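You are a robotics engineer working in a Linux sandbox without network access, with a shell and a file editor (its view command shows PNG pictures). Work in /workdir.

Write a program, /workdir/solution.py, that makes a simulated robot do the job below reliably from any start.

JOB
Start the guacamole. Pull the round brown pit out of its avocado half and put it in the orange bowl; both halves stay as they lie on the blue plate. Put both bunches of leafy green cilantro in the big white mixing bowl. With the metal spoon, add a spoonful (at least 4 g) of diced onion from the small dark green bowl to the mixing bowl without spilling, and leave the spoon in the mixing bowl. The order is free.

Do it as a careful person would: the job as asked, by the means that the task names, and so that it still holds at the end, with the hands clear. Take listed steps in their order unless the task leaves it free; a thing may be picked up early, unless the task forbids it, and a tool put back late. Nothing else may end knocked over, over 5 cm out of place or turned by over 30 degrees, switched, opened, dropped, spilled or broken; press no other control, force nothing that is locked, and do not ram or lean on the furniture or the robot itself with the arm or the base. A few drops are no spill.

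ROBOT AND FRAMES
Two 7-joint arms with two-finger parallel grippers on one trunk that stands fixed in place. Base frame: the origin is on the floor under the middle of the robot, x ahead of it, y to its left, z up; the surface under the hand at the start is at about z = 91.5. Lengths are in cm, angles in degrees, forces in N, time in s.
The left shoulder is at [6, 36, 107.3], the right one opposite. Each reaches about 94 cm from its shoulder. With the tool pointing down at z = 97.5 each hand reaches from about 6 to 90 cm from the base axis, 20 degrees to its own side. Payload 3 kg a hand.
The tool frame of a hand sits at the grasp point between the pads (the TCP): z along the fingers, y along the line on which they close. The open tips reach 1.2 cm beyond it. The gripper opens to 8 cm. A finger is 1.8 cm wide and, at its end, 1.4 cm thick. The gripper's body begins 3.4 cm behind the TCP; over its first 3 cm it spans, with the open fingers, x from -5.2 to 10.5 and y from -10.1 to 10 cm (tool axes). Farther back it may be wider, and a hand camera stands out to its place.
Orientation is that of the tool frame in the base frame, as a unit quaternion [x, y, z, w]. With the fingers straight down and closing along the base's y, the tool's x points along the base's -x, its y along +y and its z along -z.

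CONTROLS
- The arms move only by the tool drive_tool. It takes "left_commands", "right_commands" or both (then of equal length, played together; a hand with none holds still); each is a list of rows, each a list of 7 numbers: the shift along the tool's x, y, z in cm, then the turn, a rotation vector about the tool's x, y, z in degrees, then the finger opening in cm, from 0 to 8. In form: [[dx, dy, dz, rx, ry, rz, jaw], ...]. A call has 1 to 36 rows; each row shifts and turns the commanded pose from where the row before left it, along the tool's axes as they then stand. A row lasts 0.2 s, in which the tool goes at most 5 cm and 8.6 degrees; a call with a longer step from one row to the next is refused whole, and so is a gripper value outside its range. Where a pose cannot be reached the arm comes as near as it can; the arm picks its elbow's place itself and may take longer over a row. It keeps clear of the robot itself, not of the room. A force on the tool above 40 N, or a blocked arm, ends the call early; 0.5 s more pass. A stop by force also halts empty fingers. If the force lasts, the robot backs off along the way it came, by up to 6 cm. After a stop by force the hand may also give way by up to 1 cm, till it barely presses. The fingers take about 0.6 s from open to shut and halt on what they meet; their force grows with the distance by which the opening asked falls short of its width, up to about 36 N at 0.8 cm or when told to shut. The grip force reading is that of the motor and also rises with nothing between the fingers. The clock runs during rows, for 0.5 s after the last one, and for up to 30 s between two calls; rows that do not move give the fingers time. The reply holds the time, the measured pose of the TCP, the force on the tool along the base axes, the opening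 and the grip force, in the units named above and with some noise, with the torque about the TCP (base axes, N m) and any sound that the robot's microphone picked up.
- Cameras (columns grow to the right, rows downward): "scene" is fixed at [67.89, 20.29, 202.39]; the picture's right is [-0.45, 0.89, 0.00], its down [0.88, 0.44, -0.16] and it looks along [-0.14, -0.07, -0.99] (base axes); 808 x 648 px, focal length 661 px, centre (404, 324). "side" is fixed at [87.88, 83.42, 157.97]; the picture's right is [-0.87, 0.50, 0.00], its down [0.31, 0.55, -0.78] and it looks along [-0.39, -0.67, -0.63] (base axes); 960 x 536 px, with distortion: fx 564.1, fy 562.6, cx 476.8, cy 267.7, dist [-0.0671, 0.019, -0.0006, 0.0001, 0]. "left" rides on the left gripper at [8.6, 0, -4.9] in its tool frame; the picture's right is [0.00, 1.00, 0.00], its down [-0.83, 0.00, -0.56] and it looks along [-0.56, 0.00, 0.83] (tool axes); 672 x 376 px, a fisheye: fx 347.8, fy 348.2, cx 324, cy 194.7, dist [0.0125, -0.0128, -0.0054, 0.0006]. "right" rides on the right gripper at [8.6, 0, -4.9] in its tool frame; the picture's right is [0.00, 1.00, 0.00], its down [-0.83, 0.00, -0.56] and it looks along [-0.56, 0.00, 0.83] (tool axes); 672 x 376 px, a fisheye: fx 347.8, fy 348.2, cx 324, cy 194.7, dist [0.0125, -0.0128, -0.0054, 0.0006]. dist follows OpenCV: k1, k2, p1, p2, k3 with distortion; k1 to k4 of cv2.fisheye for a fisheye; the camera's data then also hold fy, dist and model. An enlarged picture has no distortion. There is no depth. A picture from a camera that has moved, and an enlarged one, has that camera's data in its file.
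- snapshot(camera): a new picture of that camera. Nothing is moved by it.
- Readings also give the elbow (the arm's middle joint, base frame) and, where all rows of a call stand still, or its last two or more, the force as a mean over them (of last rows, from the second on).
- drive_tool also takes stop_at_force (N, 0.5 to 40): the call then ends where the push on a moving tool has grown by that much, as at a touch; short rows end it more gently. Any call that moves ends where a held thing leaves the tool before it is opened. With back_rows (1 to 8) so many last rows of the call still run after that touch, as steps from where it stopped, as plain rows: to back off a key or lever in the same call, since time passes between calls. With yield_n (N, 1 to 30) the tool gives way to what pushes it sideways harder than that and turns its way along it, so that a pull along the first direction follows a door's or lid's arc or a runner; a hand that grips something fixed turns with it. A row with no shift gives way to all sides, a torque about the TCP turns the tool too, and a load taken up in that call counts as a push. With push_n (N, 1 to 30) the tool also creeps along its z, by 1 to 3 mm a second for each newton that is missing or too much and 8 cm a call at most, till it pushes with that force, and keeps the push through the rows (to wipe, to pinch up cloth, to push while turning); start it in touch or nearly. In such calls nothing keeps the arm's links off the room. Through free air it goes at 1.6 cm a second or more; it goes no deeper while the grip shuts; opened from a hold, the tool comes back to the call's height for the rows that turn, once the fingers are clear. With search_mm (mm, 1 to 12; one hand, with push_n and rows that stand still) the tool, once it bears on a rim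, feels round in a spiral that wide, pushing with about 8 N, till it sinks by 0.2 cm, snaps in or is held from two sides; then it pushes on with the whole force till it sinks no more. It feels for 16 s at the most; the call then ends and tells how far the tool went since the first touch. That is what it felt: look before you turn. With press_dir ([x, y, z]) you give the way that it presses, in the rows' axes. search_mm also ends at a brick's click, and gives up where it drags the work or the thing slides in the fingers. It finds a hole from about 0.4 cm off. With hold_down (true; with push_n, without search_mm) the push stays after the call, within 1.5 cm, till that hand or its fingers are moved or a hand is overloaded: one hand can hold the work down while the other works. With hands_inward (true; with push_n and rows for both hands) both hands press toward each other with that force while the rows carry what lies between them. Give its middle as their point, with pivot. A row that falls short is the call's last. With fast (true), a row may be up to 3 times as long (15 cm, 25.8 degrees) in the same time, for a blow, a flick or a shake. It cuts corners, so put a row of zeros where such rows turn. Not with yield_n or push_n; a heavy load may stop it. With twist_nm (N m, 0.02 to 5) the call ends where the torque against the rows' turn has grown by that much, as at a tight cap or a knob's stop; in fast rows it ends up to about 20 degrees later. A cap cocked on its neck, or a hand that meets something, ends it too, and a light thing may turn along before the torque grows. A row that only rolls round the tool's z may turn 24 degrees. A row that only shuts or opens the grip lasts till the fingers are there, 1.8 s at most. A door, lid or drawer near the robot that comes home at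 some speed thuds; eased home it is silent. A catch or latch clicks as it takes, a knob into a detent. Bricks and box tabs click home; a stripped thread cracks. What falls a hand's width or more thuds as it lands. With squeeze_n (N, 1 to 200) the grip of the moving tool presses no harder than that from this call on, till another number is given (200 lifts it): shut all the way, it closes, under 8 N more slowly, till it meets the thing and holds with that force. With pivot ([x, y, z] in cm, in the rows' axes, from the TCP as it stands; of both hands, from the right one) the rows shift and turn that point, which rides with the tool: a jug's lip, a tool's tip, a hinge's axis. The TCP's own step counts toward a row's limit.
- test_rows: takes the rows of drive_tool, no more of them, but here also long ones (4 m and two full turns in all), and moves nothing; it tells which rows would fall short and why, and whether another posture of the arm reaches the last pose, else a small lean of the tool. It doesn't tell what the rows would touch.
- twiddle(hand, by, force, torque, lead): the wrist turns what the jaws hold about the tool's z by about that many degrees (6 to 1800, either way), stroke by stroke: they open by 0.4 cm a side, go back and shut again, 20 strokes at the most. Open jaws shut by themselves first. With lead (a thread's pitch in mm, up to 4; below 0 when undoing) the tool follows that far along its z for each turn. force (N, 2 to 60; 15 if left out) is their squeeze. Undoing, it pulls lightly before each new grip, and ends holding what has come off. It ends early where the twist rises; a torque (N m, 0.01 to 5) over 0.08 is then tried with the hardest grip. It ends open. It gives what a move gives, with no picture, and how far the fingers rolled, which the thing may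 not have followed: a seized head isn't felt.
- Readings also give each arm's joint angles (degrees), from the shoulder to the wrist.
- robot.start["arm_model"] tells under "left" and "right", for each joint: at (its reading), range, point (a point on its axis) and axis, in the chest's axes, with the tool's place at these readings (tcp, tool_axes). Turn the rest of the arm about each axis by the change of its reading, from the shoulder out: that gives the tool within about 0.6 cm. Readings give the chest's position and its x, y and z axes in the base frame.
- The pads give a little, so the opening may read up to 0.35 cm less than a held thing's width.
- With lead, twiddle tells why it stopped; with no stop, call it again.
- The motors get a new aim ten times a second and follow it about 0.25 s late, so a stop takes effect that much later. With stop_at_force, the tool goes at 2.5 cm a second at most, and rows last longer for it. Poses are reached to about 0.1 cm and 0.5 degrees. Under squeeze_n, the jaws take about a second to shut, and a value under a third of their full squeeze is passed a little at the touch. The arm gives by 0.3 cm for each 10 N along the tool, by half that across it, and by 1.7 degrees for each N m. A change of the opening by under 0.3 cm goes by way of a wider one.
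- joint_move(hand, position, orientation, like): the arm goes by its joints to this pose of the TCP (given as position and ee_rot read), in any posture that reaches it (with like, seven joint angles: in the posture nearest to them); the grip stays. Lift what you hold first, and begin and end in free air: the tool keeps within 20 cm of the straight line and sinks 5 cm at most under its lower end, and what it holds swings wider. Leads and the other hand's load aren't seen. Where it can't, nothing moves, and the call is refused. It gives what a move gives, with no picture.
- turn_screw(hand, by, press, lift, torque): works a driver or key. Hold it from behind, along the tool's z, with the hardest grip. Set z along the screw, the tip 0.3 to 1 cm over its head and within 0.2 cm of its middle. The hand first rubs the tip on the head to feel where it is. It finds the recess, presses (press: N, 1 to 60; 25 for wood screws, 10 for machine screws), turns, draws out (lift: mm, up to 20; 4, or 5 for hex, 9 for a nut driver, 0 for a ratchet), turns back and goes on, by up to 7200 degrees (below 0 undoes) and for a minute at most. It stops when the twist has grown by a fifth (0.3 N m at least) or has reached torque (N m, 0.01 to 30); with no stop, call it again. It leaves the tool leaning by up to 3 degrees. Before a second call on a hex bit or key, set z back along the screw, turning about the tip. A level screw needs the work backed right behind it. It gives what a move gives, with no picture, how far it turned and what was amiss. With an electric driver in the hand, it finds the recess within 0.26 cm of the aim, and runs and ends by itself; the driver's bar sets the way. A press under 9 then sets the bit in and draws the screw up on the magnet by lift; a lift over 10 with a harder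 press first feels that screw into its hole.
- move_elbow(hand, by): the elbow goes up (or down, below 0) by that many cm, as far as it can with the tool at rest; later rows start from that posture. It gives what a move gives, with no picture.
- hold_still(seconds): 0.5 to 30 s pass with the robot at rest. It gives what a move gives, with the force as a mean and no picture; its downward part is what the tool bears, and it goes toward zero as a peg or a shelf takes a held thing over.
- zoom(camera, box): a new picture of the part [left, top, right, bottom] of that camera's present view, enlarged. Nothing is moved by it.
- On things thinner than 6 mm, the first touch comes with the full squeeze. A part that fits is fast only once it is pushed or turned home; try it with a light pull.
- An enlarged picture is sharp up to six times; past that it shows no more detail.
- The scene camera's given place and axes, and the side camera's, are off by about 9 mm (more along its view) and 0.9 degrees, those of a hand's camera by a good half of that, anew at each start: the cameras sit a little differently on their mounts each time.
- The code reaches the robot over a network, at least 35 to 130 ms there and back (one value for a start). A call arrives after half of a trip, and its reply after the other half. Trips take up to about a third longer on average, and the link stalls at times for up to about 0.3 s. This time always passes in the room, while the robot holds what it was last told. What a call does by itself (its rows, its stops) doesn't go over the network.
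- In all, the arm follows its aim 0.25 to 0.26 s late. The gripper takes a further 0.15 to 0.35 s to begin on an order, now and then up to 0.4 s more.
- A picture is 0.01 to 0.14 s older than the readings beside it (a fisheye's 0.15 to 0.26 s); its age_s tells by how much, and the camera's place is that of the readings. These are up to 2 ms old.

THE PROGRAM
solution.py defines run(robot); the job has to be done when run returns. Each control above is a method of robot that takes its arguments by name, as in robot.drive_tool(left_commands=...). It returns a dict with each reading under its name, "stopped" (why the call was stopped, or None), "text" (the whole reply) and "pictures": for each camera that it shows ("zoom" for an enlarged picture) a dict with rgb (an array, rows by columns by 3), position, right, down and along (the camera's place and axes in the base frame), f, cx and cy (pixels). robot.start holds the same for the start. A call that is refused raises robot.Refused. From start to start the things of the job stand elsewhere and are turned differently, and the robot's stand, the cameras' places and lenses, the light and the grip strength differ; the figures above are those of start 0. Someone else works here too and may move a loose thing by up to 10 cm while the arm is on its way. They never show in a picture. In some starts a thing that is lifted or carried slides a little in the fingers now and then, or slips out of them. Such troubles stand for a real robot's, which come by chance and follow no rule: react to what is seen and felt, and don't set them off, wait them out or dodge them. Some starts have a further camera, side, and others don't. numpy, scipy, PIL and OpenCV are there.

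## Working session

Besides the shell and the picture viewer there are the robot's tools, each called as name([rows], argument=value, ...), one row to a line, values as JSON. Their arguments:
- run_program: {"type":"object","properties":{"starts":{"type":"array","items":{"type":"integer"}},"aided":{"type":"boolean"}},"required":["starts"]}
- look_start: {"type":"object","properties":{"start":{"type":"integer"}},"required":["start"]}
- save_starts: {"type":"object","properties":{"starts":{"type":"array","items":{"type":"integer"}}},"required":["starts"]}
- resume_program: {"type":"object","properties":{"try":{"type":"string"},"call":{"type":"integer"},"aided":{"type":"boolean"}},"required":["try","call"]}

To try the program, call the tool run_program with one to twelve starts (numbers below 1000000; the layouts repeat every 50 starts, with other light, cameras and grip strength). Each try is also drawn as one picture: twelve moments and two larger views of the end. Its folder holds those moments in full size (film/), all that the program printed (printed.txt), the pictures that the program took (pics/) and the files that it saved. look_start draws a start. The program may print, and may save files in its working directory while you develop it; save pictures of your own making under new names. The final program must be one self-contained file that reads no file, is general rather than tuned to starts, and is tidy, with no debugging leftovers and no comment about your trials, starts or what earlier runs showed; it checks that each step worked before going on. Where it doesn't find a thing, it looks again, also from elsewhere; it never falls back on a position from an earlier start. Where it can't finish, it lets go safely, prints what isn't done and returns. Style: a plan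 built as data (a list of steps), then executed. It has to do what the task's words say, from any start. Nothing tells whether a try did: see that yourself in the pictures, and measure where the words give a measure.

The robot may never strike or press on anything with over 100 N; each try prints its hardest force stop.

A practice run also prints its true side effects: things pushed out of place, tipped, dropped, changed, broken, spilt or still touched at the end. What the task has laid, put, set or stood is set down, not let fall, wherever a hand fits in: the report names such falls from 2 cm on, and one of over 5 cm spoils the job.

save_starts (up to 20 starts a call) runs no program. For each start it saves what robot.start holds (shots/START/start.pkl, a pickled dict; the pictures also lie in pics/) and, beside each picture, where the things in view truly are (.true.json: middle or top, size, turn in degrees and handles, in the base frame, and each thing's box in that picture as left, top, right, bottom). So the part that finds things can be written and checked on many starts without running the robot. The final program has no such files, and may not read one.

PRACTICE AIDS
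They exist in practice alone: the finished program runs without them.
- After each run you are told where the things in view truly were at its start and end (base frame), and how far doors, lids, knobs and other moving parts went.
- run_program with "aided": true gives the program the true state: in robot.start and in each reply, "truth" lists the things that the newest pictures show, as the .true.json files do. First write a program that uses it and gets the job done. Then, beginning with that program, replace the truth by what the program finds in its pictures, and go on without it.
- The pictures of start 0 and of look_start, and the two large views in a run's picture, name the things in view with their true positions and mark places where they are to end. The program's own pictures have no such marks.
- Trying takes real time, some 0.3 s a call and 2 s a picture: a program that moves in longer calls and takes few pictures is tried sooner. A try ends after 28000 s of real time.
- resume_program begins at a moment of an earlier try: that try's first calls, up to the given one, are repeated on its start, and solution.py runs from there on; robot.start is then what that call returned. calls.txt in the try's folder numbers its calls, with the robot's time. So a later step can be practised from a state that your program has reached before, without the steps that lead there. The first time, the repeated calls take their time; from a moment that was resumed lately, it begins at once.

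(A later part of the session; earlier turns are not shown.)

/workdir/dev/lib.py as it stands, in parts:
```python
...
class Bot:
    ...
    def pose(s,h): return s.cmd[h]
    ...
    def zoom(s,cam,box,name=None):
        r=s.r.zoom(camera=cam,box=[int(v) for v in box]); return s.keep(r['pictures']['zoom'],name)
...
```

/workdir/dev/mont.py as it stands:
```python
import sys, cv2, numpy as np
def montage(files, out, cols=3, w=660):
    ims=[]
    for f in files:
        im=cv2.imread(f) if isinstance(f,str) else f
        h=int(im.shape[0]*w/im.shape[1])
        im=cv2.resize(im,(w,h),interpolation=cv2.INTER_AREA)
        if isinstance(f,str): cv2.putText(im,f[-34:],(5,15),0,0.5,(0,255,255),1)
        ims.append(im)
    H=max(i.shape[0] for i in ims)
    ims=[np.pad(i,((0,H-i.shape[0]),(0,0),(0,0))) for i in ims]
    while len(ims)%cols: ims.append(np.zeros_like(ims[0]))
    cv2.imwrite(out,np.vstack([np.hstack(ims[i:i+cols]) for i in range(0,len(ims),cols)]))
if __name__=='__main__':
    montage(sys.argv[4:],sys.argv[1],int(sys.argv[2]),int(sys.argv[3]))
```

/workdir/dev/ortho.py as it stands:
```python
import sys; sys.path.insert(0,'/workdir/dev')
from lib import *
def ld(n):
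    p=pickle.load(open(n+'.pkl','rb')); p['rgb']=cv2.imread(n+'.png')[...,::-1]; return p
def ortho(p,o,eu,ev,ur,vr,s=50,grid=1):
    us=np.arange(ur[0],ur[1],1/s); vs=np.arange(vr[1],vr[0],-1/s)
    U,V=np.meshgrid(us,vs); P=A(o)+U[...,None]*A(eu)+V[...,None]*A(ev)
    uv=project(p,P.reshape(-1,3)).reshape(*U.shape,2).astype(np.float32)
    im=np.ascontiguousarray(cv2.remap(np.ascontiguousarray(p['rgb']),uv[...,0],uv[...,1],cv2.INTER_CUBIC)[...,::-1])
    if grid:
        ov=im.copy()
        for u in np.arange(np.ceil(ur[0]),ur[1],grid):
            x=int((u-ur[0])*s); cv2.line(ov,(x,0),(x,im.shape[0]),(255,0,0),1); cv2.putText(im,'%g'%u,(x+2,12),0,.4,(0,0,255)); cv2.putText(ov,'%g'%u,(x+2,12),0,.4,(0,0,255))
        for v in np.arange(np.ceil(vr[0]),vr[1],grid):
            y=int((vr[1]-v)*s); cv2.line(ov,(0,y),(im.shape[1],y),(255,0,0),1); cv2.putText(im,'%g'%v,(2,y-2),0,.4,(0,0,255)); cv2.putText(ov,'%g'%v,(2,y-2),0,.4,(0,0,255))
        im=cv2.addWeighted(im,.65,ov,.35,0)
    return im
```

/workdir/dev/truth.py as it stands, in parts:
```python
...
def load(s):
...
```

resume_program(try="runs/017_start0", call=15, aided=true)

```text
start 0: the program ran to its end; ended at 52 s after 20 calls; force stops 0; side effects: spoon is still touched; picture: runs/018_start0/film.png
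truly, at the start (base frame, cm): avocado pit middle [77.0, 40.2, 95.3], turned 180.0 degrees; serving bowl middle [53.5, 45.7, 94.3], turned 121.0 degrees; cilantro bunch middle [69.8, -21.5, 96.7], turned 180.0 degrees; mixing bowl middle [77.0, 19.5, 96.3], turned 180.0 degrees; cilantro bunch middle [69.1, -27.1, 97.3], turned 180.0 degrees; spoon middle [42.7, 15.9, 92.4], turned -93.0 degrees; onion prep bowl middle [59.5, 17.0, 94.0], turned 180.0 degrees; cutting board middle [72.3, -19.0, 92.5], turned -179.0 degrees; lime half middle [65.4, -32.8, 94.8], turned -140.0 degrees; red onion middle [82.5, -14.7, 96.8], turned -160.0 degrees; lime half middle [71.8, -33.4, 94.8], turned 180.0 degrees; pepper shaker middle [83.6, -25.3, 98.0], turned -95.0 degrees; salt shaker middle [80.6, -31.2, 98.0], turned -95.0 degrees
truly, at the end (base frame, cm): avocado pit middle [77.0, 40.2, 95.3], turned 180.0 degrees; serving bowl middle [53.5, 45.7, 94.3], turned 121.0 degrees; cilantro bunch middle [69.8, -21.5, 96.7], turned 180.0 degrees; mixing bowl middle [77.0, 19.5, 96.3], turned 180.0 degrees; cilantro bunch middle [69.1, -27.1, 97.3], turned 180.0 degrees; spoon middle [69.2, 22.2, 104.1], turned 38.0 degrees; onion prep bowl middle [59.5, 17.0, 94.0], turned 180.0 degrees; unpitted avocado flesh middle [75.8, 40.0, 93.6], turned -172.0 degrees; avocado skin middle [75.8, 40.0, 93.5], turned -172.0 degrees; blue plate middle [76.0, 44.0, 92.5], turned 180.0 degrees; kettle switch middle [90.7, 3.8, 95.3], turned to 0.0 degrees (shut 0.0, open 14.0); red tub lid middle [95.0, 21.5, 92.0], turned -172.0 degrees; pitted avocado flesh middle [75.9, 48.0, 93.6], turned 12.0 degrees; avocado skin middle [75.9, 48.0, 93.5], turned 12.0 degrees; cutlery drawer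 middle [61.7, 41.5, 75.2], slid to 0.0 (shut 0.0, open 36.0); electric kettle middle [99.9, 0.4, 102.5], turned -120.0 degrees
truly, parts that move: kettle switch turns from 0 (shut) to 14 (open) degrees: 0 at the start, 0 to 0 on the way, 0 at the end; kettle lid turns from 0 (shut) to 82 (open) degrees: -0 at the start, -0 to -0 on the way, -0 at the end; cutlery drawer slides from 0 (shut) to 360 (open) mm: 0 at the start, 0 to 0 on the way, 0 at the end
t31.6 left at [51.47 10.79 96.96] err [-0.07  0.01 -0.06] 0.5deg F [0.7, 0.3, -1.5] T [-0.04, 0.01, 0.01] w 0.88 g 36.1  
t34.8 left at [51.48 10.73 96.86] err [-0.06 -0.05 -0.16] 0.4deg F [-0.1, -0.6, -1.0] T [-0.01, 0.0, 0.05] w 0.88 g 35.9  
t47.8 left at [ 72.81  16.05 106.53] err [ 0.06 -0.13 -0.07] 0.6deg F [-0.3, -0.3, -1.0] T [-0.01, 0.04, 0.02] w 0.88 g 35.7  
t51.3 left at [ 66.82  20.34 104.85] err [-0.04 -0.12  0.08] 0.6deg F [-0.5, -0.5, -0.4] T [0.0, 0.01, 0.02] w 0.88 g 35.7
```

```bash
cd /workdir; python3 dev/mont.py /tmp/m.png 3 530 runs/018_start0/{s1,s2,s3,s4,s5,w6,s6,s7,w7}.png
```

```text
(no output)
```

View /tmp/m.png

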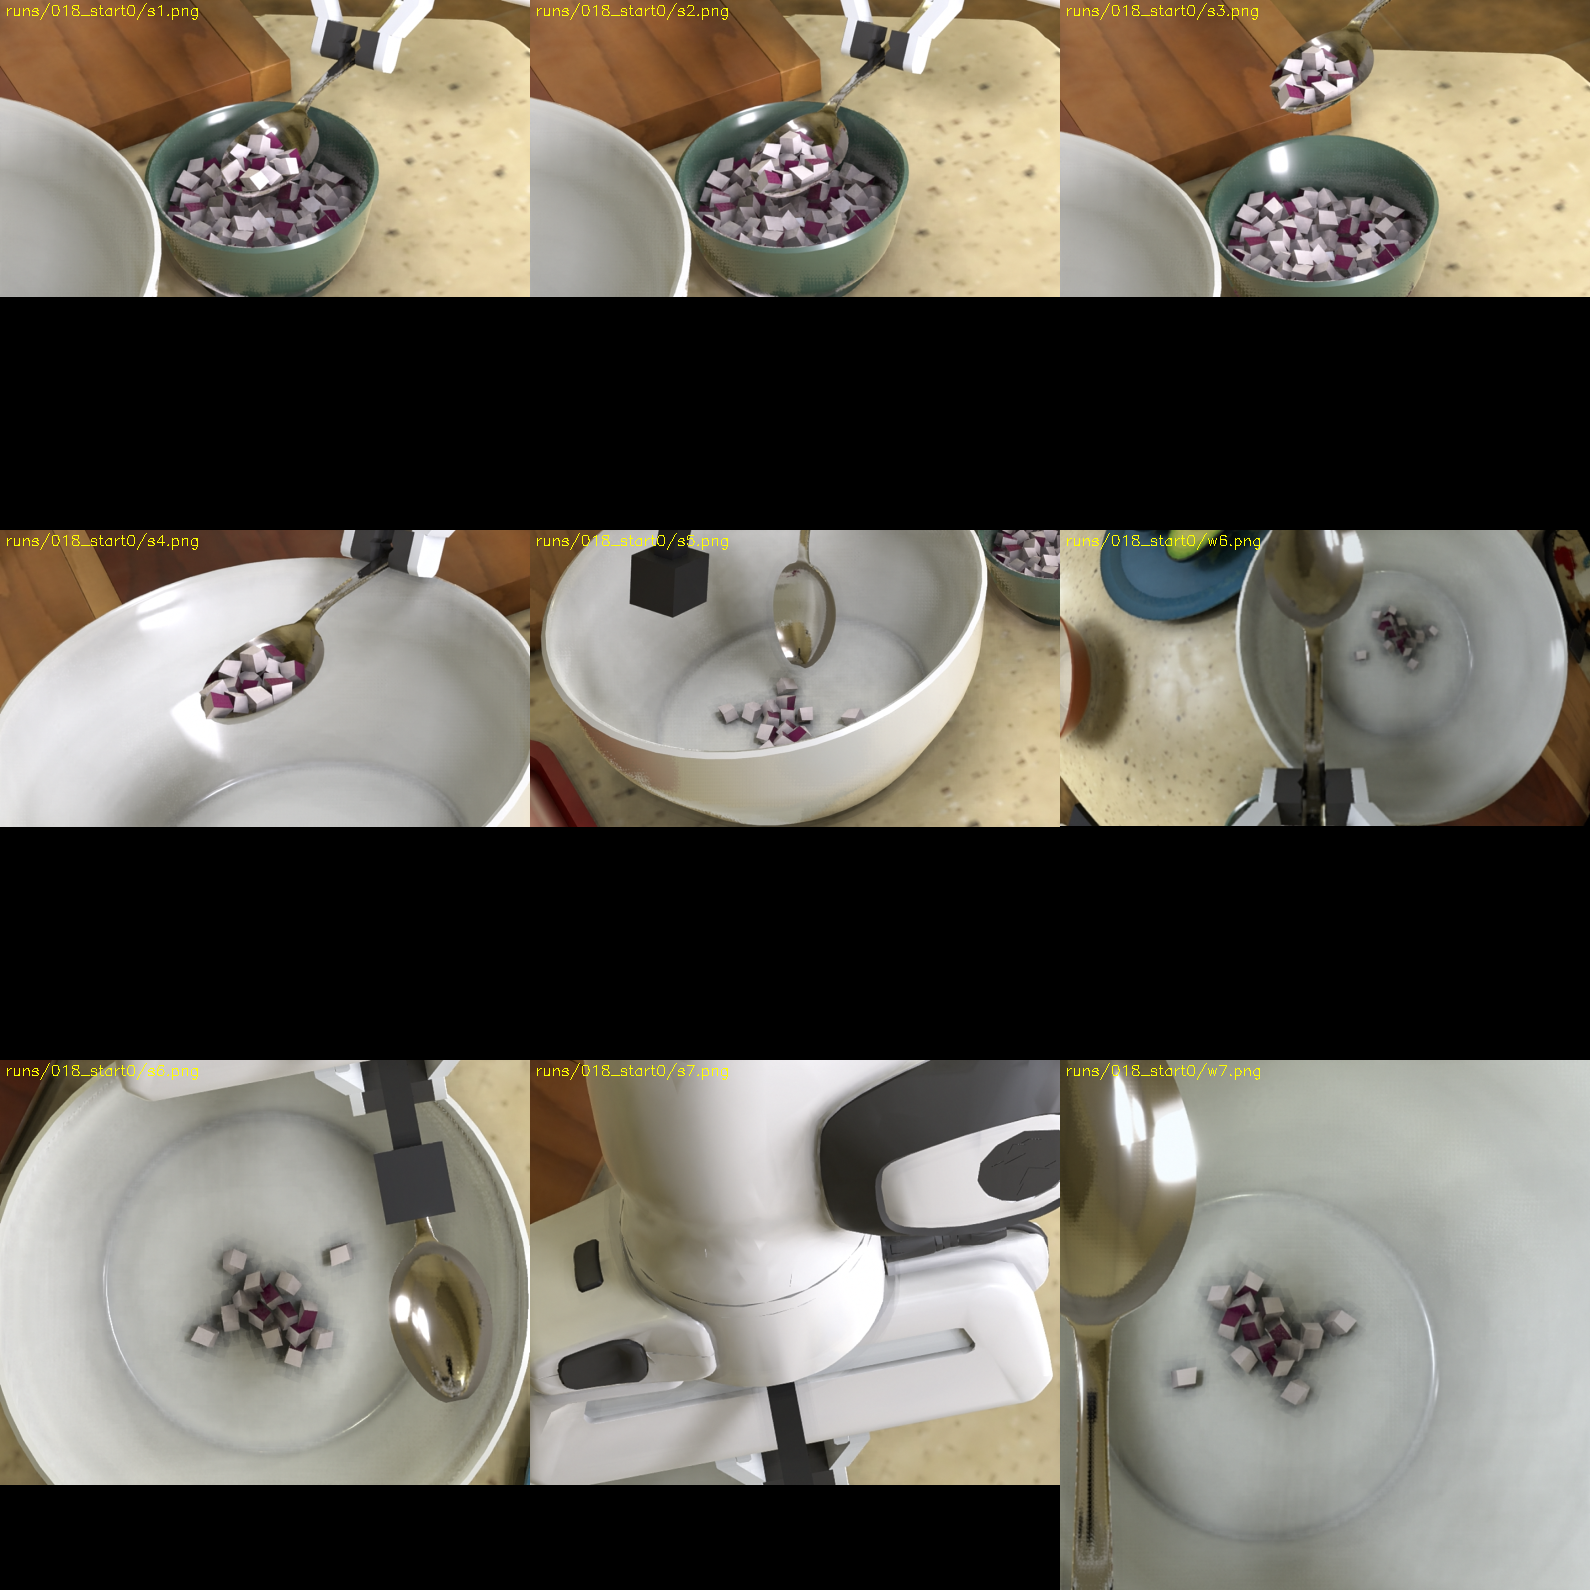

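```bash
cd /workdir; cat runs/018_start0/calls.txt | sed -n 14,28p; cp solution.py dev/scoop1.py; cat > solution.py <<'E'
def run(robot):
    robot.hold_still(seconds=0.5)
E
python3 - <<'E'
import sys; sys.path.insert(0,'/workdir/dev')
from ortho import *
p=ld('/workdir/runs/018_start0/w7'); q=ld('/workdir/runs/018_start0/s6')
a=ortho(p,[77,19.5,92.9],[1,0,0],[0,1,0],(-4,5),(-4,5),80,grid=1); b=ortho(q,[77,19.5,92.9],[1,0,0],[0,1,0],(-4,5),(-4,5),80,grid=0)
cv2.imwrite('/tmp/m.png',cv2.hconcat([a,b]))
E
```

```text
14 19.3 s drive_tool
15 22.7 s drive_tool
16 24.1 s drive_tool
17 24.9 s drive_tool
18 31.6 s drive_tool
19 31.7 s zoom
20 34.8 s drive_tool
21 34.9 s zoom
22 37.0 s drive_tool
23 37.0 s zoom
24 41.5 s drive_tool
25 41.5 s zoom
26 41.7 s snapshot
27 47.8 s drive_tool
28 47.9 s zoom
```

View /tmp/m.png

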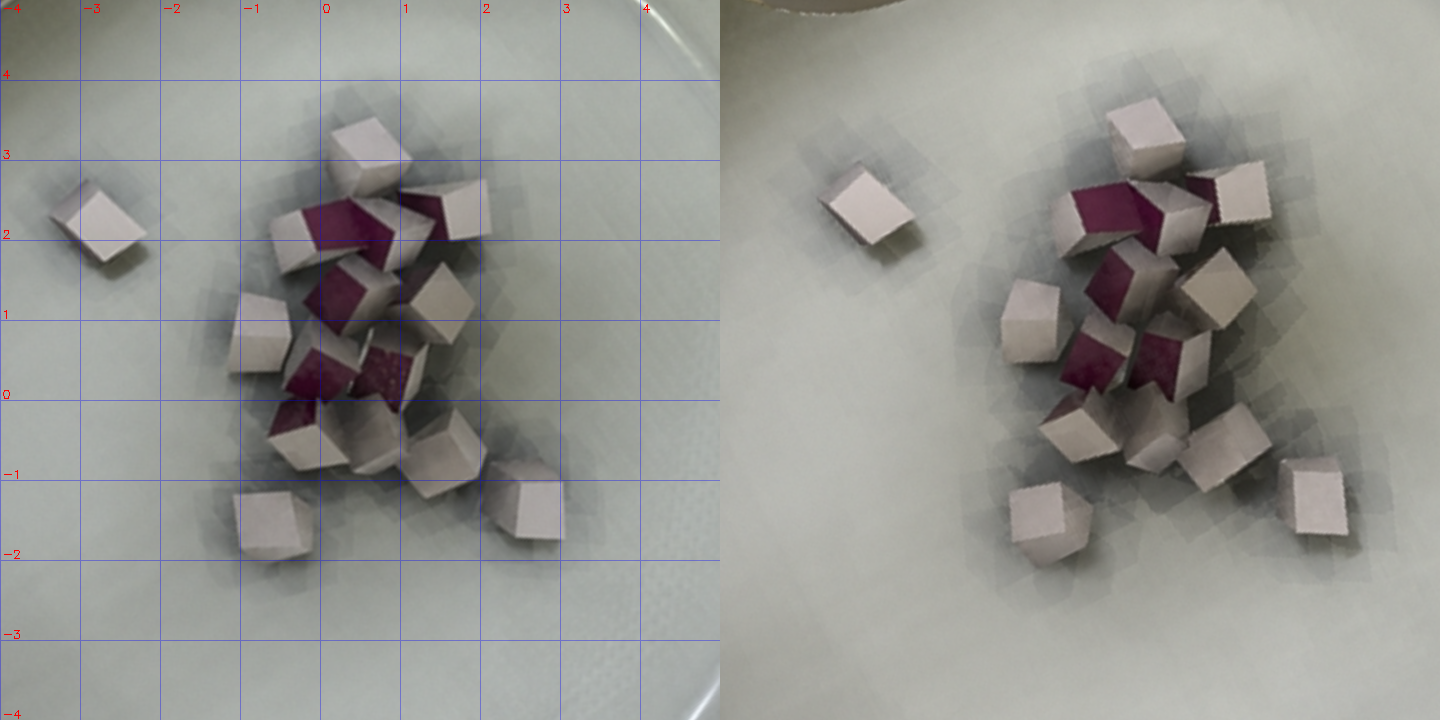

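resume_program(try="runs/018_start0", call=22)

```text
start 0: the program ran to its end; ended at 38 s after 1 calls; force stops 0; side effects: spilled 6 ml or g; spoon is still touched; something was spilt; picture: runs/019_start0/film.png
truly, at the start (base frame, cm): avocado pit middle [77.0, 40.2, 95.3], turned 180.0 degrees; serving bowl middle [53.5, 45.7, 94.3], turned 121.0 degrees; cilantro bunch middle [69.8, -21.5, 96.7], turned 180.0 degrees; mixing bowl middle [77.0, 19.5, 96.3], turned 180.0 degrees; cilantro bunch middle [69.1, -27.1, 97.3], turned 180.0 degrees; spoon middle [42.7, 15.9, 92.4], turned -93.0 degrees; onion prep bowl middle [59.5, 17.0, 94.0], turned 180.0 degrees; cutting board middle [72.3, -19.0, 92.5], turned -179.0 degrees; lime half middle [65.4, -32.8, 94.8], turned -140.0 degrees; red onion middle [82.5, -14.7, 96.8], turned -160.0 degrees; lime half middle [71.8, -33.4, 94.8], turned 180.0 degrees; pepper shaker middle [83.6, -25.3, 98.0], turned -95.0 degrees; salt shaker middle [80.6, -31.2, 98.0], turned -95.0 degrees
truly, at the end (base frame, cm): avocado pit middle [77.0, 40.2, 95.3], turned 180.0 degrees; serving bowl middle [53.5, 45.7, 94.3], turned 121.0 degrees; cilantro bunch middle [69.8, -21.5, 96.7], turned 180.0 degrees; mixing bowl middle [77.0, 19.5, 96.3], turned 180.0 degrees; cilantro bunch middle [69.1, -27.1, 97.3], turned 180.0 degrees; spoon middle [53.9, 12.7, 102.9], turned 38.0 degrees; onion prep bowl middle [59.5, 17.0, 94.0], turned 180.0 degrees; cutting board middle [72.3, -19.0, 92.5], turned -179.0 degrees; unpitted avocado flesh middle [75.8, 40.0, 93.6], turned -172.0 degrees; avocado skin middle [75.8, 40.0, 93.5], turned -172.0 degrees; lime half middle [65.4, -32.8, 94.8],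 turned -140.0 degrees; kettle switch middle [90.7, 3.8, 95.3], turned to 0.0 degrees (shut 0.0, open 14.0); red onion middle [82.5, -14.7, 96.8], turned -160.0 degrees; blue plate middle [76.0, 44.0, 92.5], turned 180.0 degrees; cutlery drawer middle [61.7, 41.5, 75.2], slid to 0.0 (shut 0.0, open 36.0); lime half middle [71.8, -33.4, 94.8], turned 180.0 degrees
truly, parts that move: kettle switch turns from 0 (shut) to 14 (open) degrees: 0 at the start, 0 to 0 on the way, 0 at the end; cutlery drawer slides from 0 (shut) to 360 (open) mm: 0 at the start, 0 to 0 on the way, 0 at the end
```

```bash
cd /workdir; python3 dev/mont.py /tmp/m.png 4 400 shots/{1,2,3,4,5,6,7,8,9,10,13,20}/pics/000_scene.png; python3 - <<'E'
import sys; sys.path.insert(0,'/workdir/dev')
from truth import *
import numpy as np
P=[];L=[];Rr=[]
for s in range(50):
    S,T=load(s); P.append(S['pictures']['scene']['position']); L.append(S['left_position']); Rr.append(S['right_position'])
for n,a in(('cam',P),('L',L),('R',Rr)): print(n,np.min(a,0),np.max(a,0))
print(load(5)[0]['left_position'],load(5)[0]['right_position'],load(5)[0]['left_ee_rot'])
E
cat dev/truth.py
```

```text
cam [  5.24 -39.69 193.7 ] [ 78.45  40.36 230.35]
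L [ 40.72  -5.29 122.18] [ 61.9   39.85 133.22]
R [ 34.31 -47.22 123.02] [ 62.53  -4.59 132.62]
[40.95, -2.92, 133.18] [44.44, -47.22, 132.62] [0.0, 1.0, 0.0, 0.0]
import json,pickle,glob,numpy as np
def load(s):
    d=pickle.load(open(f'/workdir/shots/{s}/start.pkl','rb'))
    T={}
    for c in d['pictures']:
        for t in json.load(open(f'/workdir/shots/{s}/pics/000_{c}.true.json'))['things']:
            T[(t['name'],tuple(t['centre']))]=t
    out={}
    for k in sorted(T): out.setdefault(k[0],[]).append(T[k])
    return d,out
```

View /tmp/m.png

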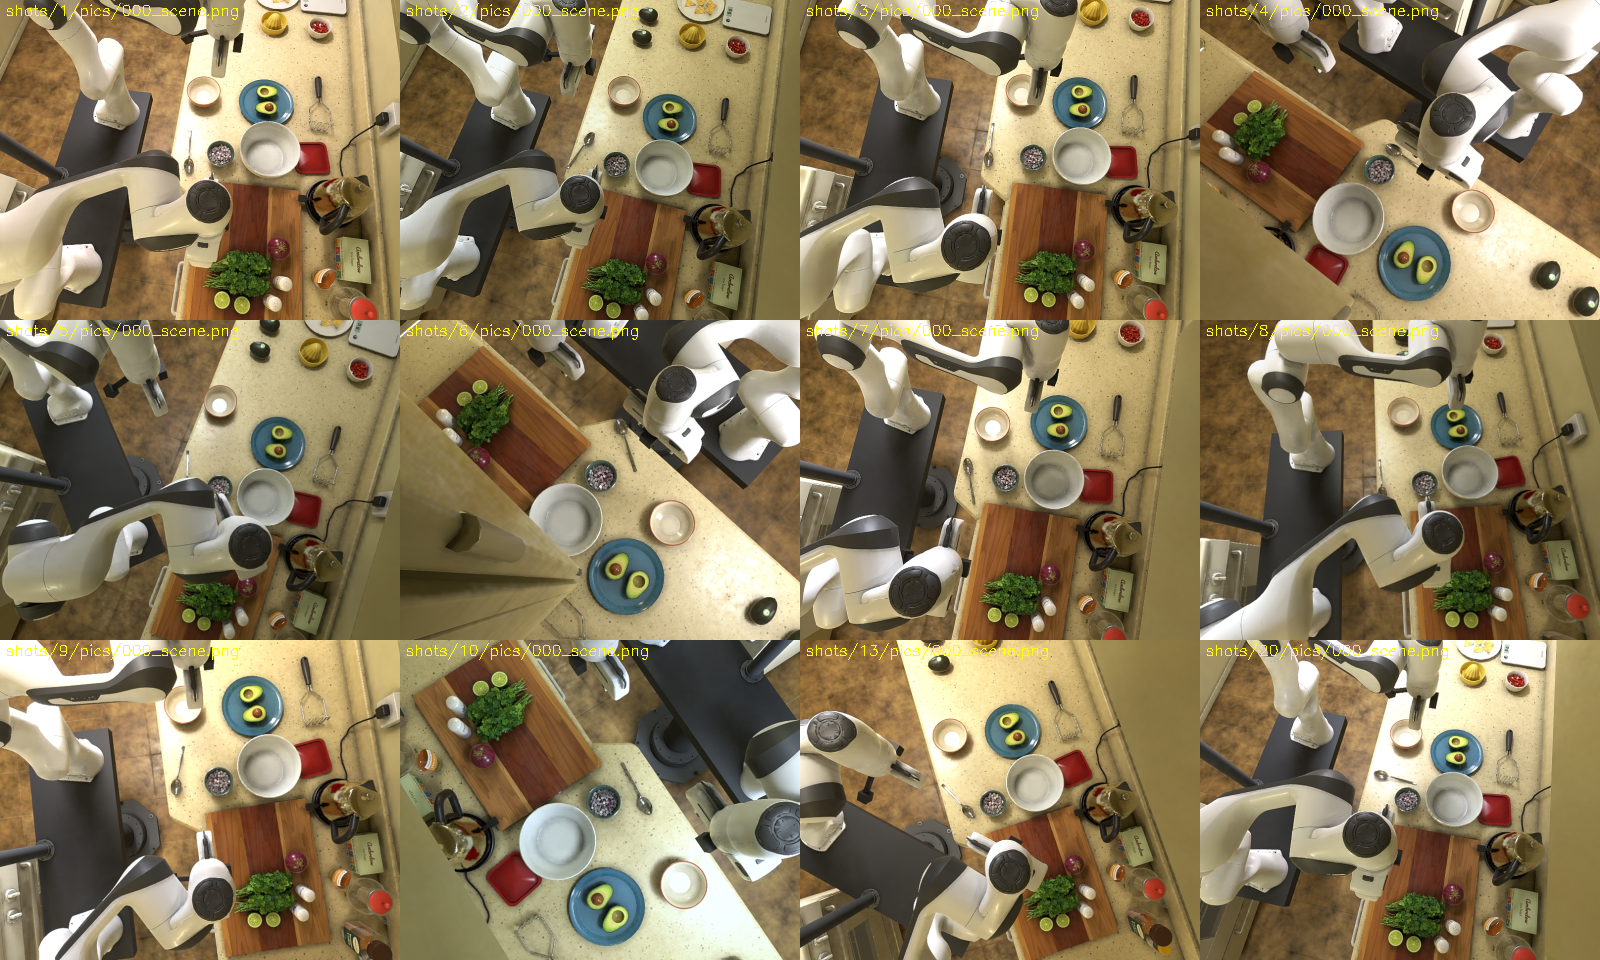

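```bash
cd /workdir; cat runs/010_start0/solution.py; cut -c1-200 runs/010_start0/printed.txt | head -30; echo; cat runs/009_start0/solution.py | tail -30; cut -c1-170 runs/009_start0/printed.txt | tail -22
```

```text
import sys, os, time
sys.path.insert(0,'/workdir/dev')
from lib import *
def run(robot):
    b=Bot(robot); S=robot.start
    pit=A([77,40.2,95.3]); R=down(-82)
    def see(n=None): show(b,'avocado pit','unpitted',name=n)
    for d in (.15,.35,.6,.9):
        print('depth',d)
        b.go('left',pit+[0,0,2],R,jaw=4.2)
        b.go('left',pit+[0,0,1-d],R,cm=.3); see()
        b.grip('left',0,n=2); see()
        b.go('left',pit+[0,0,1.1],R,cm=.3); see()
        b.go('left',pit+[0,0,1.8],R,cm=.3); see('up%d'%(d*100))
        f=thing(b.lastsnap,'unpitted avocado flesh')[0]
        if f['centre'][2]<93.9: break
        b.go('left',pit+[0,0,1.],R,cm=.3)
        b.grip('left',4.2)
depth 0.15
t5.5 left at [77.1  40.19 97.18] err [ 0.1  -0.01 -0.12] 0.2deg F [0.5, -0.1, -0.5] T [0.04, 0.01, 0.01] w 4.19 g 0.0  
t6.9 left at [77.23 40.16 96.28] err [ 0.23 -0.04  0.13] 0.3deg F [0.6, 0.5, 4.4] T [-0.01, -0.05, 0.0] w 4.19 g 0.4  
      avocado pit [77.0, 40.2, 95.2] y180.0 t0 | avocado flesh [75.8, 40.0, 93.6] y-172.0 t0
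t8.4 left at [77.26 40.11 96.23] err [ 0.26 -0.09  0.08] 0.2deg F [-1.0, -0.6, 1.2] T [-0.06, 0.04, -0.02] w 3.06 g 36.4  
      avocado pit [77.3, 40.1, 95.2] y180.0 t1 | avocado flesh [76.1, 40.0, 93.6] y-172.0 t0
t9.3 left at [77.27 40.08 96.26] err [ 0.27 -0.12 -0.14] 0.2deg F [0.6, 0.2, 1.5] T [-0.01, -0.03, -0.02] w 3.06 g 36.0  
      avocado pit [77.3, 40.1, 95.3] y180.0 t1 | avocado flesh [76.1, 40.0, 93.6] y-172.0 t0
t10.6 left at [77.21 40.07 96.99] err [ 0.21 -0.13 -0.11] 0.2deg F [-0.3, 0.1, 0.8] T [0.01, -0.01, -0.02] w 3.06 g 36.4  
      avocado pit [77.2, 40.1, 96.0] y180.0 t1 | avocado flesh [76.1, 40.0, 93.6] y-172.0 t0

import sys, os, time
sys.path.insert(0,'/workdir/dev')
from lib import *
def run(robot):
    b=Bot(robot); S=robot.start; b.jaw['left']=0
    def see(n=None): show(b,'avocado pit','unpitted',name=n)
    p,R=b.pose('right'); b.go('right',p+R[:,2]*.7+[0,0,.3])
    b.grip('right',0,squeeze_n=6); show(b,'avocado pit','unpitted',cam='right',name='r1')
    p=b.pose('left')[0]
    for i in range(0,9):
        b.go('left',p+[0,0,.1*i],cm=.1,say=False); r=robot.hold_still(seconds=1.5); print(r['left_mean force'],r['right_mean force'],r['left_wrist_torque'],r['right_gripper_width']); see()
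    see('l2'); b.snap('right','r2')
t22.1 right at [ 53.14   2.83 111.15] err [-0.02  0.01  0.04] 0.1deg F [-0.9, 0.0, -0.7] T [0.01, 0.02, 0.0] w 7.99 g 0.1  
t25.0 right at [ 53.19   2.88 111.11] err [0.03 0.06 0.  ] 0.2deg F [-0.1, -1.3, -0.3] T [-0.07, 0.02, -0.01] w 4.78 g 3.9  
      avocado pit [55.1, 5.2, 112.0] y-138.0 t0 | avocado flesh [54.0, 3.8, 109.9] y-132.0 t31
[-0.25, -0.3, -0.07] [0.05, -0.1, -0.04] [0.0, -0.02, 0.02] 4.65
      avocado pit [55.1, 5.2, 112.0] y-138.0 t0 | avocado flesh [54.0, 3.7, 109.9] y-132.0 t31
[-0.03, -0.13, -0.22] [-0.07, -0.08, 0.04] [0.0, -0.01, 0.0] 4.65
      avocado pit [55.0, 5.2, 112.1] y-138.0 t0 | avocado flesh [54.0, 3.7, 109.9] y-132.0 t31
[-0.1, 0.0, -0.18] [-0.12, -0.15, 0.17] [-0.02, 0.02, -0.02] 4.65
      avocado pit [55.1, 5.1, 112.3] y-138.0 t0 | avocado flesh [54.0, 3.7, 109.9] y-132.0 t31
[0.19, -0.19, -0.25] [-0.15, 0.16, -0.06] [0.03, -0.02, -0.01] 4.65
      avocado pit [55.1, 5.1, 112.4] y-138.0 t0 | avocado flesh [54.0, 3.7, 109.9] y-132.0 t31
[-0.09, 0.17, -0.24] [0.05, -0.01, 0.06] [-0.02, 0.0, 0.02] 4.65
      avocado pit [55.0, 5.1, 112.5] y-138.0 t0 | avocado flesh [54.0, 3.7, 109.9] y-132.0 t31
[-0.12, 0.09, -0.18] [0.05, 0.11, -0.06] [0.01, 0.01, 0.03] 4.65
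      avocado pit [55.0, 5.1, 112.6] y-138.0 t0 | avocado flesh [54.0, 3.7, 109.9] y-132.0 t31
[-0.23, 0.19, -0.27] [-0.01, 0.11, -0.11] [0.02, 0.01, 0.02] 4.65
      avocado pit [55.0, 5.1, 112.7] y-138.0 t0 | avocado flesh [54.0, 3.7, 109.9] y-132.0 t31
[0.16, -0.02, -0.12] [-0.18, 0.08, 0.13] [0.0, 0.02, -0.01] 4.65
      avocado pit [55.0, 5.0, 112.8] y-138.0 t0 | avocado flesh [54.0, 3.7, 109.9] y-132.0 t31
[-0.07, 0.17, -0.15] [-0.05, -0.04, 0.09] [-0.04, 0.03, -0.01] 4.65
      avocado pit [55.0, 5.0, 112.9] y-138.0 t0 | avocado flesh [54.0, 3.7, 109.9] y-132.0 t31
      avocado pit [55.0, 5.0, 112.9] y-138.0 t0 | avocado flesh [54.0, 3.7, 109.9] y-132.0 t31
```

```bash
mkdir -p /workdir/src; cd /workdir/src; cat > a_base.py <<'E'
import cv2
import numpy as np
from scipy import ndimage, optimize, signal
from scipy.interpolate import PchipInterpolator
from scipy.spatial.transform import Rotation

# Lengths are in cm, angles in degrees, forces in N.
COUNTER = 91.5
SAFE_Z = COUNTER + 18
CAMERA_AT = np.array([8.6, 0.0, -4.9])
CAMERA_TILT = 34.0


class Failed(Exception):
    """A step did not work; the text says what was seen or felt."""


# ---------------------------------------------------------------- geometry

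def up(z):
    return np.array([0.0, 0.0, z])


def at_height(point, z):
    return np.array([point[0], point[1], z])


def heading(angle):
    return np.array([np.cos(np.radians(angle)), np.sin(np.radians(angle)), 0.0])


def bearing(vector):
    return np.degrees(np.arctan2(vector[1], vector[0]))


def wrap(angle):
    return (angle + 180) % 360 - 180


def apart(a, b):
    return np.hypot(a[0] - b[0], a[1] - b[1])


def axes(yaw, dip=0.0, roll=0.0):
    """Axes whose x points along yaw and dips below the level."""
    return Rotation.from_euler("ZYX", [yaw, dip, roll], degrees=True).as_matrix()


def tool_axes(yaw, tilt):
    """Fingers down, the camera's side toward yaw, the tips leaning that way by tilt."""
    return axes(yaw, -tilt, 180)


def ramp(rows):
    """Fractions of a move of so many full rows, with a soft start and end."""
    rows = max(1, int(np.ceil(rows)))
    speed = np.convolve(np.ones(rows), np.ones(min(rows, 4)))
    return np.cumsum(speed) / speed.sum()


def smooth_path(points, rows):
    """Rows along a curve through points given as (ahead, height, dip)."""
    points = np.array(points, float)
    lengths = np.linalg.norm(np.diff(points, axis=0) * [1, 1, 0.1], axis=1)
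    knots = np.r_[0, np.cumsum(lengths)]
    return PchipInterpolator(knots, points)(ramp(rows) * knots[-1])


# ---------------------------------------------------------------- pictures

class Picture:
    """A picture with its camera's lens and place."""

    def __init__(self, data):
        self.rgb = data["rgb"]
        self.position = np.array(data["position"], float)
        self.axes = np.array([data["right"], data["down"], data["along"]], float).T
        self.focal = np.array([data["f"], data.get("fy", data["f"])])
        self.centre = np.array([data["cx"], data["cy"]])
        self.fisheye = np.array(data["dist"], float) if data.get("model") == "fisheye" else None

    def project(self, points):
        x, y, z = np.moveaxis((np.asarray(points) - self.position) @ self.axes, -1, 0)
        if self.fisheye is None:
            scale = 1 / np.maximum(z, 1e-3)
        else:
            radius = np.hypot(x, y) + 1e-9
            angle = np.minimum(np.arctan2(radius, z), 1.3)
            scale = angle * np.polyval([*self.fisheye[::-1], 1], angle ** 2) / radius
        return np.stack([x * scale, y * scale], -1) * self.focal + self.centre

    def sees(self, points):
        pixels = self.project(points)
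        return np.all((pixels > 1) & (pixels < np.array(self.rgb.shape[1::-1]) - 2), axis=-1)


class Flat:
    """A picture redrawn to scale on a square of a plane; columns run along the plane's x."""

    def __init__(self, picture, centre, reach, scale, plane=np.eye(3)):
        self.centre, self.scale, self.plane = np.array(centre, float), scale, plane
        self.half = int(reach * scale)
        rows, columns = np.indices((2 * self.half + 1,) * 2)
        self.points = self.point(columns, rows)
        self.radius = np.hypot(rows - self.half, columns - self.half) / scale
        pixels = picture.project(self.points).astype(np.float32)
        self.valid = picture.sees(self.points)
        self.rgb = cv2.remap(picture.rgb, pixels, None, cv2.INTER_CUBIC,
                             borderMode=cv2.BORDER_REPLICATE)

    def point(self, column, row):
        offset = (np.stack([column, row], -1) - self.half) / self.scale
        return self.centre + offset @ self.plane[:, :2].T

    def blur(self, image, cm):
        return cv2.GaussianBlur(image.astype(np.float32), (0, 0), cm * self.scale)

    def hsv(self, cm=0.08):
        """Hue in degrees, saturation and value up to 1."""
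        return cv2.split(cv2.cvtColor(self.blur(self.rgb, cm) / 255, cv2.COLOR_RGB2HSV))


E
cat > c_hand.py <<'E'
# ---------------------------------------------------------------- hands

class Hand:
    """One arm with its gripper and camera. Poses are (position, yaw, tilt), see tool_axes."""

    def __init__(self, robot, side):
        self.robot, self.side = robot, side
        self.sign = 1 if side == "left" else -1
        self.shoulder = (np.array(robot.start["chest position"], float)
                         + robot.start["arm_model"][side]["point"][0])
        self.reply = robot.start
        self.position, self.axes = self.measured()
        self.jaw = 8.0
        self.mount = None

    def reading(self, name):
        return self.reply[f"{self.side}_{name}"]

    def measured(self):
        return (np.array(self.reading("position"), float),
                Rotation.from_quat(self.reading("ee_rot")).as_matrix())

    @property
    def width(self):
        return self.reading("gripper_width")

    @property
    def tilt(self):
        return np.degrees(np.arcsin(self.axes[2, 0]))

    @property
    def yaw(self):
        """The present yaw, counted through whole turns of the wrist."""
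        rough = self.outward(self.position) + self.sign * (self.reading("joint angles")[6] + 180)
        return rough + wrap(bearing(self.axes[:, 1]) + 90 - rough)

    def outward(self, point):
        return bearing(point - self.shoulder)

    def wound(self, point, yaw, tilt):
        """The same yaw, wound the way that lies within the wrist's range."""
        split = -45 + 0.7 * max(tilt, 0)
        turn = (self.sign * (yaw - self.outward(point)) - split) % 360 + split
        return self.outward(point) + self.sign * turn

    def tilt_to_reach(self, point):
        """The least outward tilt with which the arm reaches the point with some slack."""
        out, rise = apart(point, self.shoulder), point[2] - self.shoulder[2]
        for tilt in range(0, 45):
            s, c = np.sin(np.radians(tilt)), np.cos(np.radians(tilt))
            if np.hypot(out * s - rise * c - 20.7, out * c + rise * s - 8.8) < 70.3:
                break
        return tilt

    def rows(self, path):
        rows, (position, frame) = [], (self.position, self.axes)
        for goal, goal_frame in path:
            turn = Rotation.from_matrix(frame.T @ goal_frame).as_rotvec(degrees=True)
            rows.append([float(v) for v in (*(frame.T @ (goal - position)), *turn, self.jaw)])
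            position, frame = goal, goal_frame
        return rows

    def follow(self, path, **options):
        """Drives through (position, axes) poses. Returns True if a touch asked for ended it."""
        for first in range(0, len(path), 36):
            part = path[first:first + 36]
            self.reply = self.robot.drive_tool(**{f"{self.side}_commands": self.rows(part)},
                                               **options)
            self.position, self.axes = part[-1]
            stopped = self.reply["stopped"]
            short = any("out of reach" in key for key in self.reply)
            if stopped or short:
                self.position, self.axes = self.measured()
            if stopped and "as much as was asked" in stopped:
                return True
            if stopped:
                raise Failed(f"the {self.side} hand {stopped}")
            if short and np.linalg.norm(self.position - path[-1][0]) > 1:
                raise Failed(f"the {self.side} hand can't reach {np.round(path[-1][0])}")
        return False

    def line(self, goal, yaw, tilt, step):
        start, yaw0, tilt0 = self.position, self.yaw, self.tilt
        turn = np.hypot(yaw - yaw0, tilt - tilt0)
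        rows = max(np.linalg.norm(goal - start) / step, turn / 7.5)
        return [(start + (goal - start) * f,
                 tool_axes(yaw0 + (yaw - yaw0) * f, tilt0 + (tilt - tilt0) * f))
                for f in ramp(rows)]

    def move(self, goal, yaw=None, tilt=None, step=4.0, **options):
        """A straight move, at most step cm a row, that turns the wrist the short way."""
        yaw = self.yaw if yaw is None else self.yaw + wrap(yaw - self.yaw)
        return self.follow(self.line(goal, yaw, self.tilt if tilt is None else tilt, step),
                           **options)

    def travel(self, goal, yaw, tilt, step=4.0):
        """A move over everything on the counter, with the wrist wound to suit the goal."""
        if self.position[2] < SAFE_Z - 1:
            self.move(at_height(self.position, SAFE_Z), step=step)
        above = at_height(goal, max(goal[2], SAFE_Z))
        path = self.line(above, self.wound(goal, yaw, tilt), tilt, step)
        if goal[2] < above[2]:
            path += [(above + (goal - above) * f, path[-1][1])
                     for f in ramp((above[2] - goal[2]) / step)]
        self.follow(path + path[-1:])

    def settle(self):
        """Takes out what is left between the commanded and the measured pose."""
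        goal = self.position, self.axes
        self.position, self.axes = self.measured()
        self.follow([goal, goal])

    def lower(self, z, force, step=0.4):
        """Goes straight down to z or until it touches. Returns True at a touch."""
        return self.move(at_height(self.position, z), step=step, stop_at_force=force)

    def open(self, jaw=8.0):
        self.jaw = min(jaw, 8.0)
        self.follow([(self.position, self.axes)])

    def close(self, force=200):
        """Shuts the fingers on whatever is there and returns its width."""
        self.jaw = 0.0
        for _ in range(4):
            before = self.width
            try:
                self.follow([(self.position, self.axes)], squeeze_n=force)
            except Failed:
                continue
            if abs(self.width - before) < 0.1:
                break
        return self.width

    def park(self):
        self.travel(self.shoulder + [29, 12 * self.sign, 19], 180, 0)

    def aim(self, target, yaw, tilt, distance):
        """Travels to where the camera looks at the target from that distance."""
        sight = tool_axes(yaw, tilt - CAMERA_TILT)[:, 2]
        self.travel(target - sight * distance - tool_axes(yaw, tilt) @ CAMERA_AT, yaw, tilt)

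    def corrected(self, data):
        picture = Picture(data)
        if self.mount is not None:
            frame = self.measured()[1]
            picture.position += frame @ self.mount[:3]
            picture.axes = Rotation.from_rotvec(frame @ self.mount[3:]).as_matrix() @ picture.axes
        return picture

    def look(self):
        return self.corrected(self.robot.snapshot(camera=self.side)["pictures"][self.side])

    def look_closely(self, point, reach):
        """An enlarged picture of what lies within reach cm of the point."""
        wide = self.look()
        half = min(180, wide.focal[0] * reach / np.linalg.norm(point - wide.position))
        limit = np.array(wide.rgb.shape[1::-1]) - half
        middle = np.clip(wide.project(point), half, limit)
        box = [int(v) for v in (*(middle - half), *(middle + half))]
        return self.corrected(self.robot.zoom(camera=self.side, box=box)["pictures"]["zoom"])


E
cat > /workdir/dev/stub.py <<'E'
# truth-driven walk through the job; saves each picture with the truth
import pickle
class Rec:
    def __init__(s,robot): s.r=robot; s.start=robot.start; s.Refused=robot.Refused; s.T={}; s.n=0; s.tag='x'; s.read=robot.start
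    def __getattr__(s,k):
        f=getattr(s.r,k)
        def call(**kw):
            r=f(**kw)
            if 'left_position' in r: s.read=r
            if k in('snapshot','zoom'):
                T=r.get('truth') or []
                if isinstance(T,dict): T=T['things']
                new={}
                for t in T: new.setdefault(t['name'],[]).append(t)
                s.T.update(new); s.n+=1
                p=list(r['pictures'].values())[0]
                pickle.dump({'pic':{**p,'rgb':cv2.imencode('.png',p['rgb'])[1]},'cam':kw['camera'],'T':dict(s.T),'read':{a:b for a,b in s.read.items() if a.startswith(('left_','right_'))}},open(f'v{s.n:02d}_{s.tag}{"_z" if k=="zoom" else ""}.pk','wb'))
            return r
        return call
def run(robot):
    r=Rec(robot); L,R=Hand(r,'left'),Hand(r,'right')
    def scene(tag): r.tag=tag; r.snapshot(camera='scene')
    def look(h,tag): r.tag=tag; return h.look()
    def pos(n,i=0): return np.array(r.T[n][i]['centre'])
    def say(h,t): print(t,h.reply['time_s'],h.measured()[0],'w',h.width,'F',h.reading('force'),np.round(h.reading('joint angles')).astype(int))
    L.park(); R.park(); scene('scene')
    mix=at_height(pos('mixing bowl'),COUNTER); on=at_height(pos('onion prep bowl'),COUNTER)
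    near=lambda p: min((L,R),key=lambda h:apart(h.shoulder,p))
    def calib(h,t):
        for i,(turn,tilt) in enumerate(((180,0),(100,17),(20,34))):
            h.aim(t,h.outward(t)+h.sign*turn,tilt,28); look(h,f'cal{h.side}{i}')
    h=near(mix); calib(h,on)
    cil=(pos('cilantro bunch',0)+pos('cilantro bunch',1))/2; hc=near(cil)
    psi=hc.outward(mix)
    def pit():
        p=pos('avocado pit'); yaw=bearing(p-mix)+8
        t=h.sign*(h.wound(p,yaw,0)-h.outward(p)); yaw=h.outward(p)+h.sign*np.clip(t,-22,292)
        for k in range(4):
            h.jaw=4.2; h.travel(p+up(9),yaw,0); look(h,'pit9'); p=pos('avocado pit')
            h.move(p+up(3.6)); h.settle(); look(h,'pit3')
            touch=h.lower(p[2]+.3,3,.3); say(h,f'pit touch {touch}')
            h.move(h.position-up(.15+.1*k)); say(h,'press'); h.close(); say(h,'shut'); z=h.position[2]; look(h,'pitshut')
            h.move(h.position+up(2),step=.5); look(h,'pitup'); f=pos('unpitted avocado flesh'); print('flesh',f,'pit',pos('avocado pit'))
            if f[2]<94: break
            h.lower(z,3); h.open(4.2)
        o=pos('serving bowl'); h.travel(at_height(o,104),h.yaw,0,2.5); look(h,'orange'); o=pos('serving bowl')
        h.move(at_height(o,98),step=2); t=h.lower(94,3); say(h,f'pit down {t}'); h.open(4.5); h.move(at_height(o,104)); look(h,'pitin')
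    def spoon():
        c=at_height(pos('spoon'),COUNTER); yaw=r.T['spoon'][0]['yaw']
        h.jaw=3; h.aim(c,yaw,34,26); r.tag='spoonfar'; h.look_closely(c,13)
        c=at_height(pos('spoon'),COUNTER); yaw=r.T['spoon'][0]['yaw']; g=c-3*heading(yaw)+up(1.6)
        h.move(g+up(7),yaw,35); h.settle(); look(h,'spoonnear'); say(h,'spoon hover')
        h.lower(g[2],4,.6); h.close(); say(h,'spoon shut'); look(h,'spoonshut')
        def P(o,a,z,dip,roll=0):
            F=axes(psi,dip,roll); return o+heading(psi)*a+up(z)+F@[-12.4,0,.3],F@tool_axes(0,35)
        on=at_height(pos('onion prep bowl'),COUNTER)
        h.travel(P(on,2,14,0)[0],psi,35,2.5); look(h,'onion'); say(h,'onion hover'); on=at_height(pos('onion prep bowl'),COUNTER)
        h.follow([P(on,*w) for w in smooth_path([(2,14,0),(-1,10,40),(-2,5.5,60)],10)]); h.settle()
        t=h.follow([P(on,*w) for w in smooth_path([(-2,5.5,60),(-1.4,2.4,58),(-.1,1.55,47),(1.4,1.7,35),(2.4,2.6,23),(2.5,4,12),(2.3,5.9,-3)],28)],stop_at_force=6); say(h,f'scooped {t}')
        h.follow([P(on,2.3,5.9,d,ro) for d,ro in ((-3,8),(-3,15),(-3,8),(-3,0),(-3,-8),(-3,-15),(-3,-8),(-3,0),(4,0),(11,0),(4,0),(-3,0))])
        h.move(P(on,2.3,12.3,-3)[0],step=1.2); look(h,'load'); m=at_height(pos('mixing bowl'),COUNTER)
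        h.move(P(m,2.5,12.3,-3)[0],step=1.2); look(h,'overmix'); m=at_height(pos('mixing bowl'),COUNTER)
        h.follow([P(m,*w) for w in smooth_path([(2.5,12.3,-3),(2,8,18),(1.2,5,31),(.3,3.2,42),(-.7,3,55),(-1.5,3.5,66)],22)],stop_at_force=6)
        h.follow([P(m,*w) for w in smooth_path([(-1.5,3.5,66),(0,10,40),(4,14,0)],10)])
        h.move(h.position+heading(psi+90*h.sign)*8); r.tag='count'; h.look_closely(m+up(1),7.5)
        h.move(P(m,3,14,0)[0])
        t=h.follow([P(m,*w) for w in smooth_path([(3,14,0),(3,7,24),(3,3,34),(3,1.3,37)],18)],stop_at_force=3); say(h,f'laid {t}')
        h.open(2.2); h.move(h.position+up(5),step=1); h.aim(m+up(3),psi,30,22); look(h,'spoonin'); print('spoon',r.T['spoon'][0]['centre'],r.T['spoon'][0]['tilt'])
    def herbs():
        if hc is not h: h.park(); calib(hc,cil)
        g=hc
        for k in range(2):
            B=sorted([b for b in r.T['cilantro bunch'] if apart(b['centre'],mix)>15],key=lambda b:apart(b['centre'],mix))
            c=np.array(B[0]['centre']); yaw=B[0]['yaw']+180
            side=heading(psi+90)*(3.2 if k==0 else -3.2); spot=mix+side-heading(psi)*2.5
            tilt=g.tilt_to_reach(spot+up(11)); gt=np.clip(tilt+7,20,35)
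            g.jaw=8; g.aim(cil if k==0 else c,yaw,34,24); look(g,f'herbfar{k}')
            B=sorted([b for b in r.T['cilantro bunch'] if apart(b['centre'],mix)>15],key=lambda b:apart(b['centre'],mix))
            c=np.array(B[0]['centre']); yaw=B[0]['yaw']+180
            p=c+heading(yaw)*(-1.3,-.6)[k]+heading(yaw+90)*(2.3,.3)[k]
            g.move(at_height(p,105),yaw,gt); g.settle(); look(g,f'herbnear{k}')
            t=g.lower(97.4,3); say(g,f'herb down {t}'); g.move(g.position+up(.15)); g.close(5); say(g,'herb shut')
            g.move(at_height(g.position,110),step=1.5); look(g,f'herbup{k}')
            g.travel(at_height(spot,110),psi,max(g.tilt_to_reach(spot+up(18.5)),gt-20),2.5); look(g,f'herbover{k}'); scene(f'sceneover{k}'); say(g,'over')
            t=g.lower(99.5,3,.5); say(g,f'herb set {t}'); g.open(g.width+1.5); g.move(g.position-g.axes[:,2]*6+up(2),step=1.2)
            g.aim(mix+up(6),psi,45,22); look(g,f'herbin{k}'); print([(b['centre'],b['tilt']) for b in r.T['cilantro bunch']])
    for f in (pit,spoon,herbs):
        try: f()
        except Failed as e:
            print('FAILED',f.__name__,e); scene('fail'); 
            for x in (L,R): say(x,x.side)
            return
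    L.park(); R.park(); scene('end')
E
cd /workdir; cat src/a_base.py src/c_hand.py dev/stub.py > solution.py; python3 -c "import solution"
```

```text
(no output)
```

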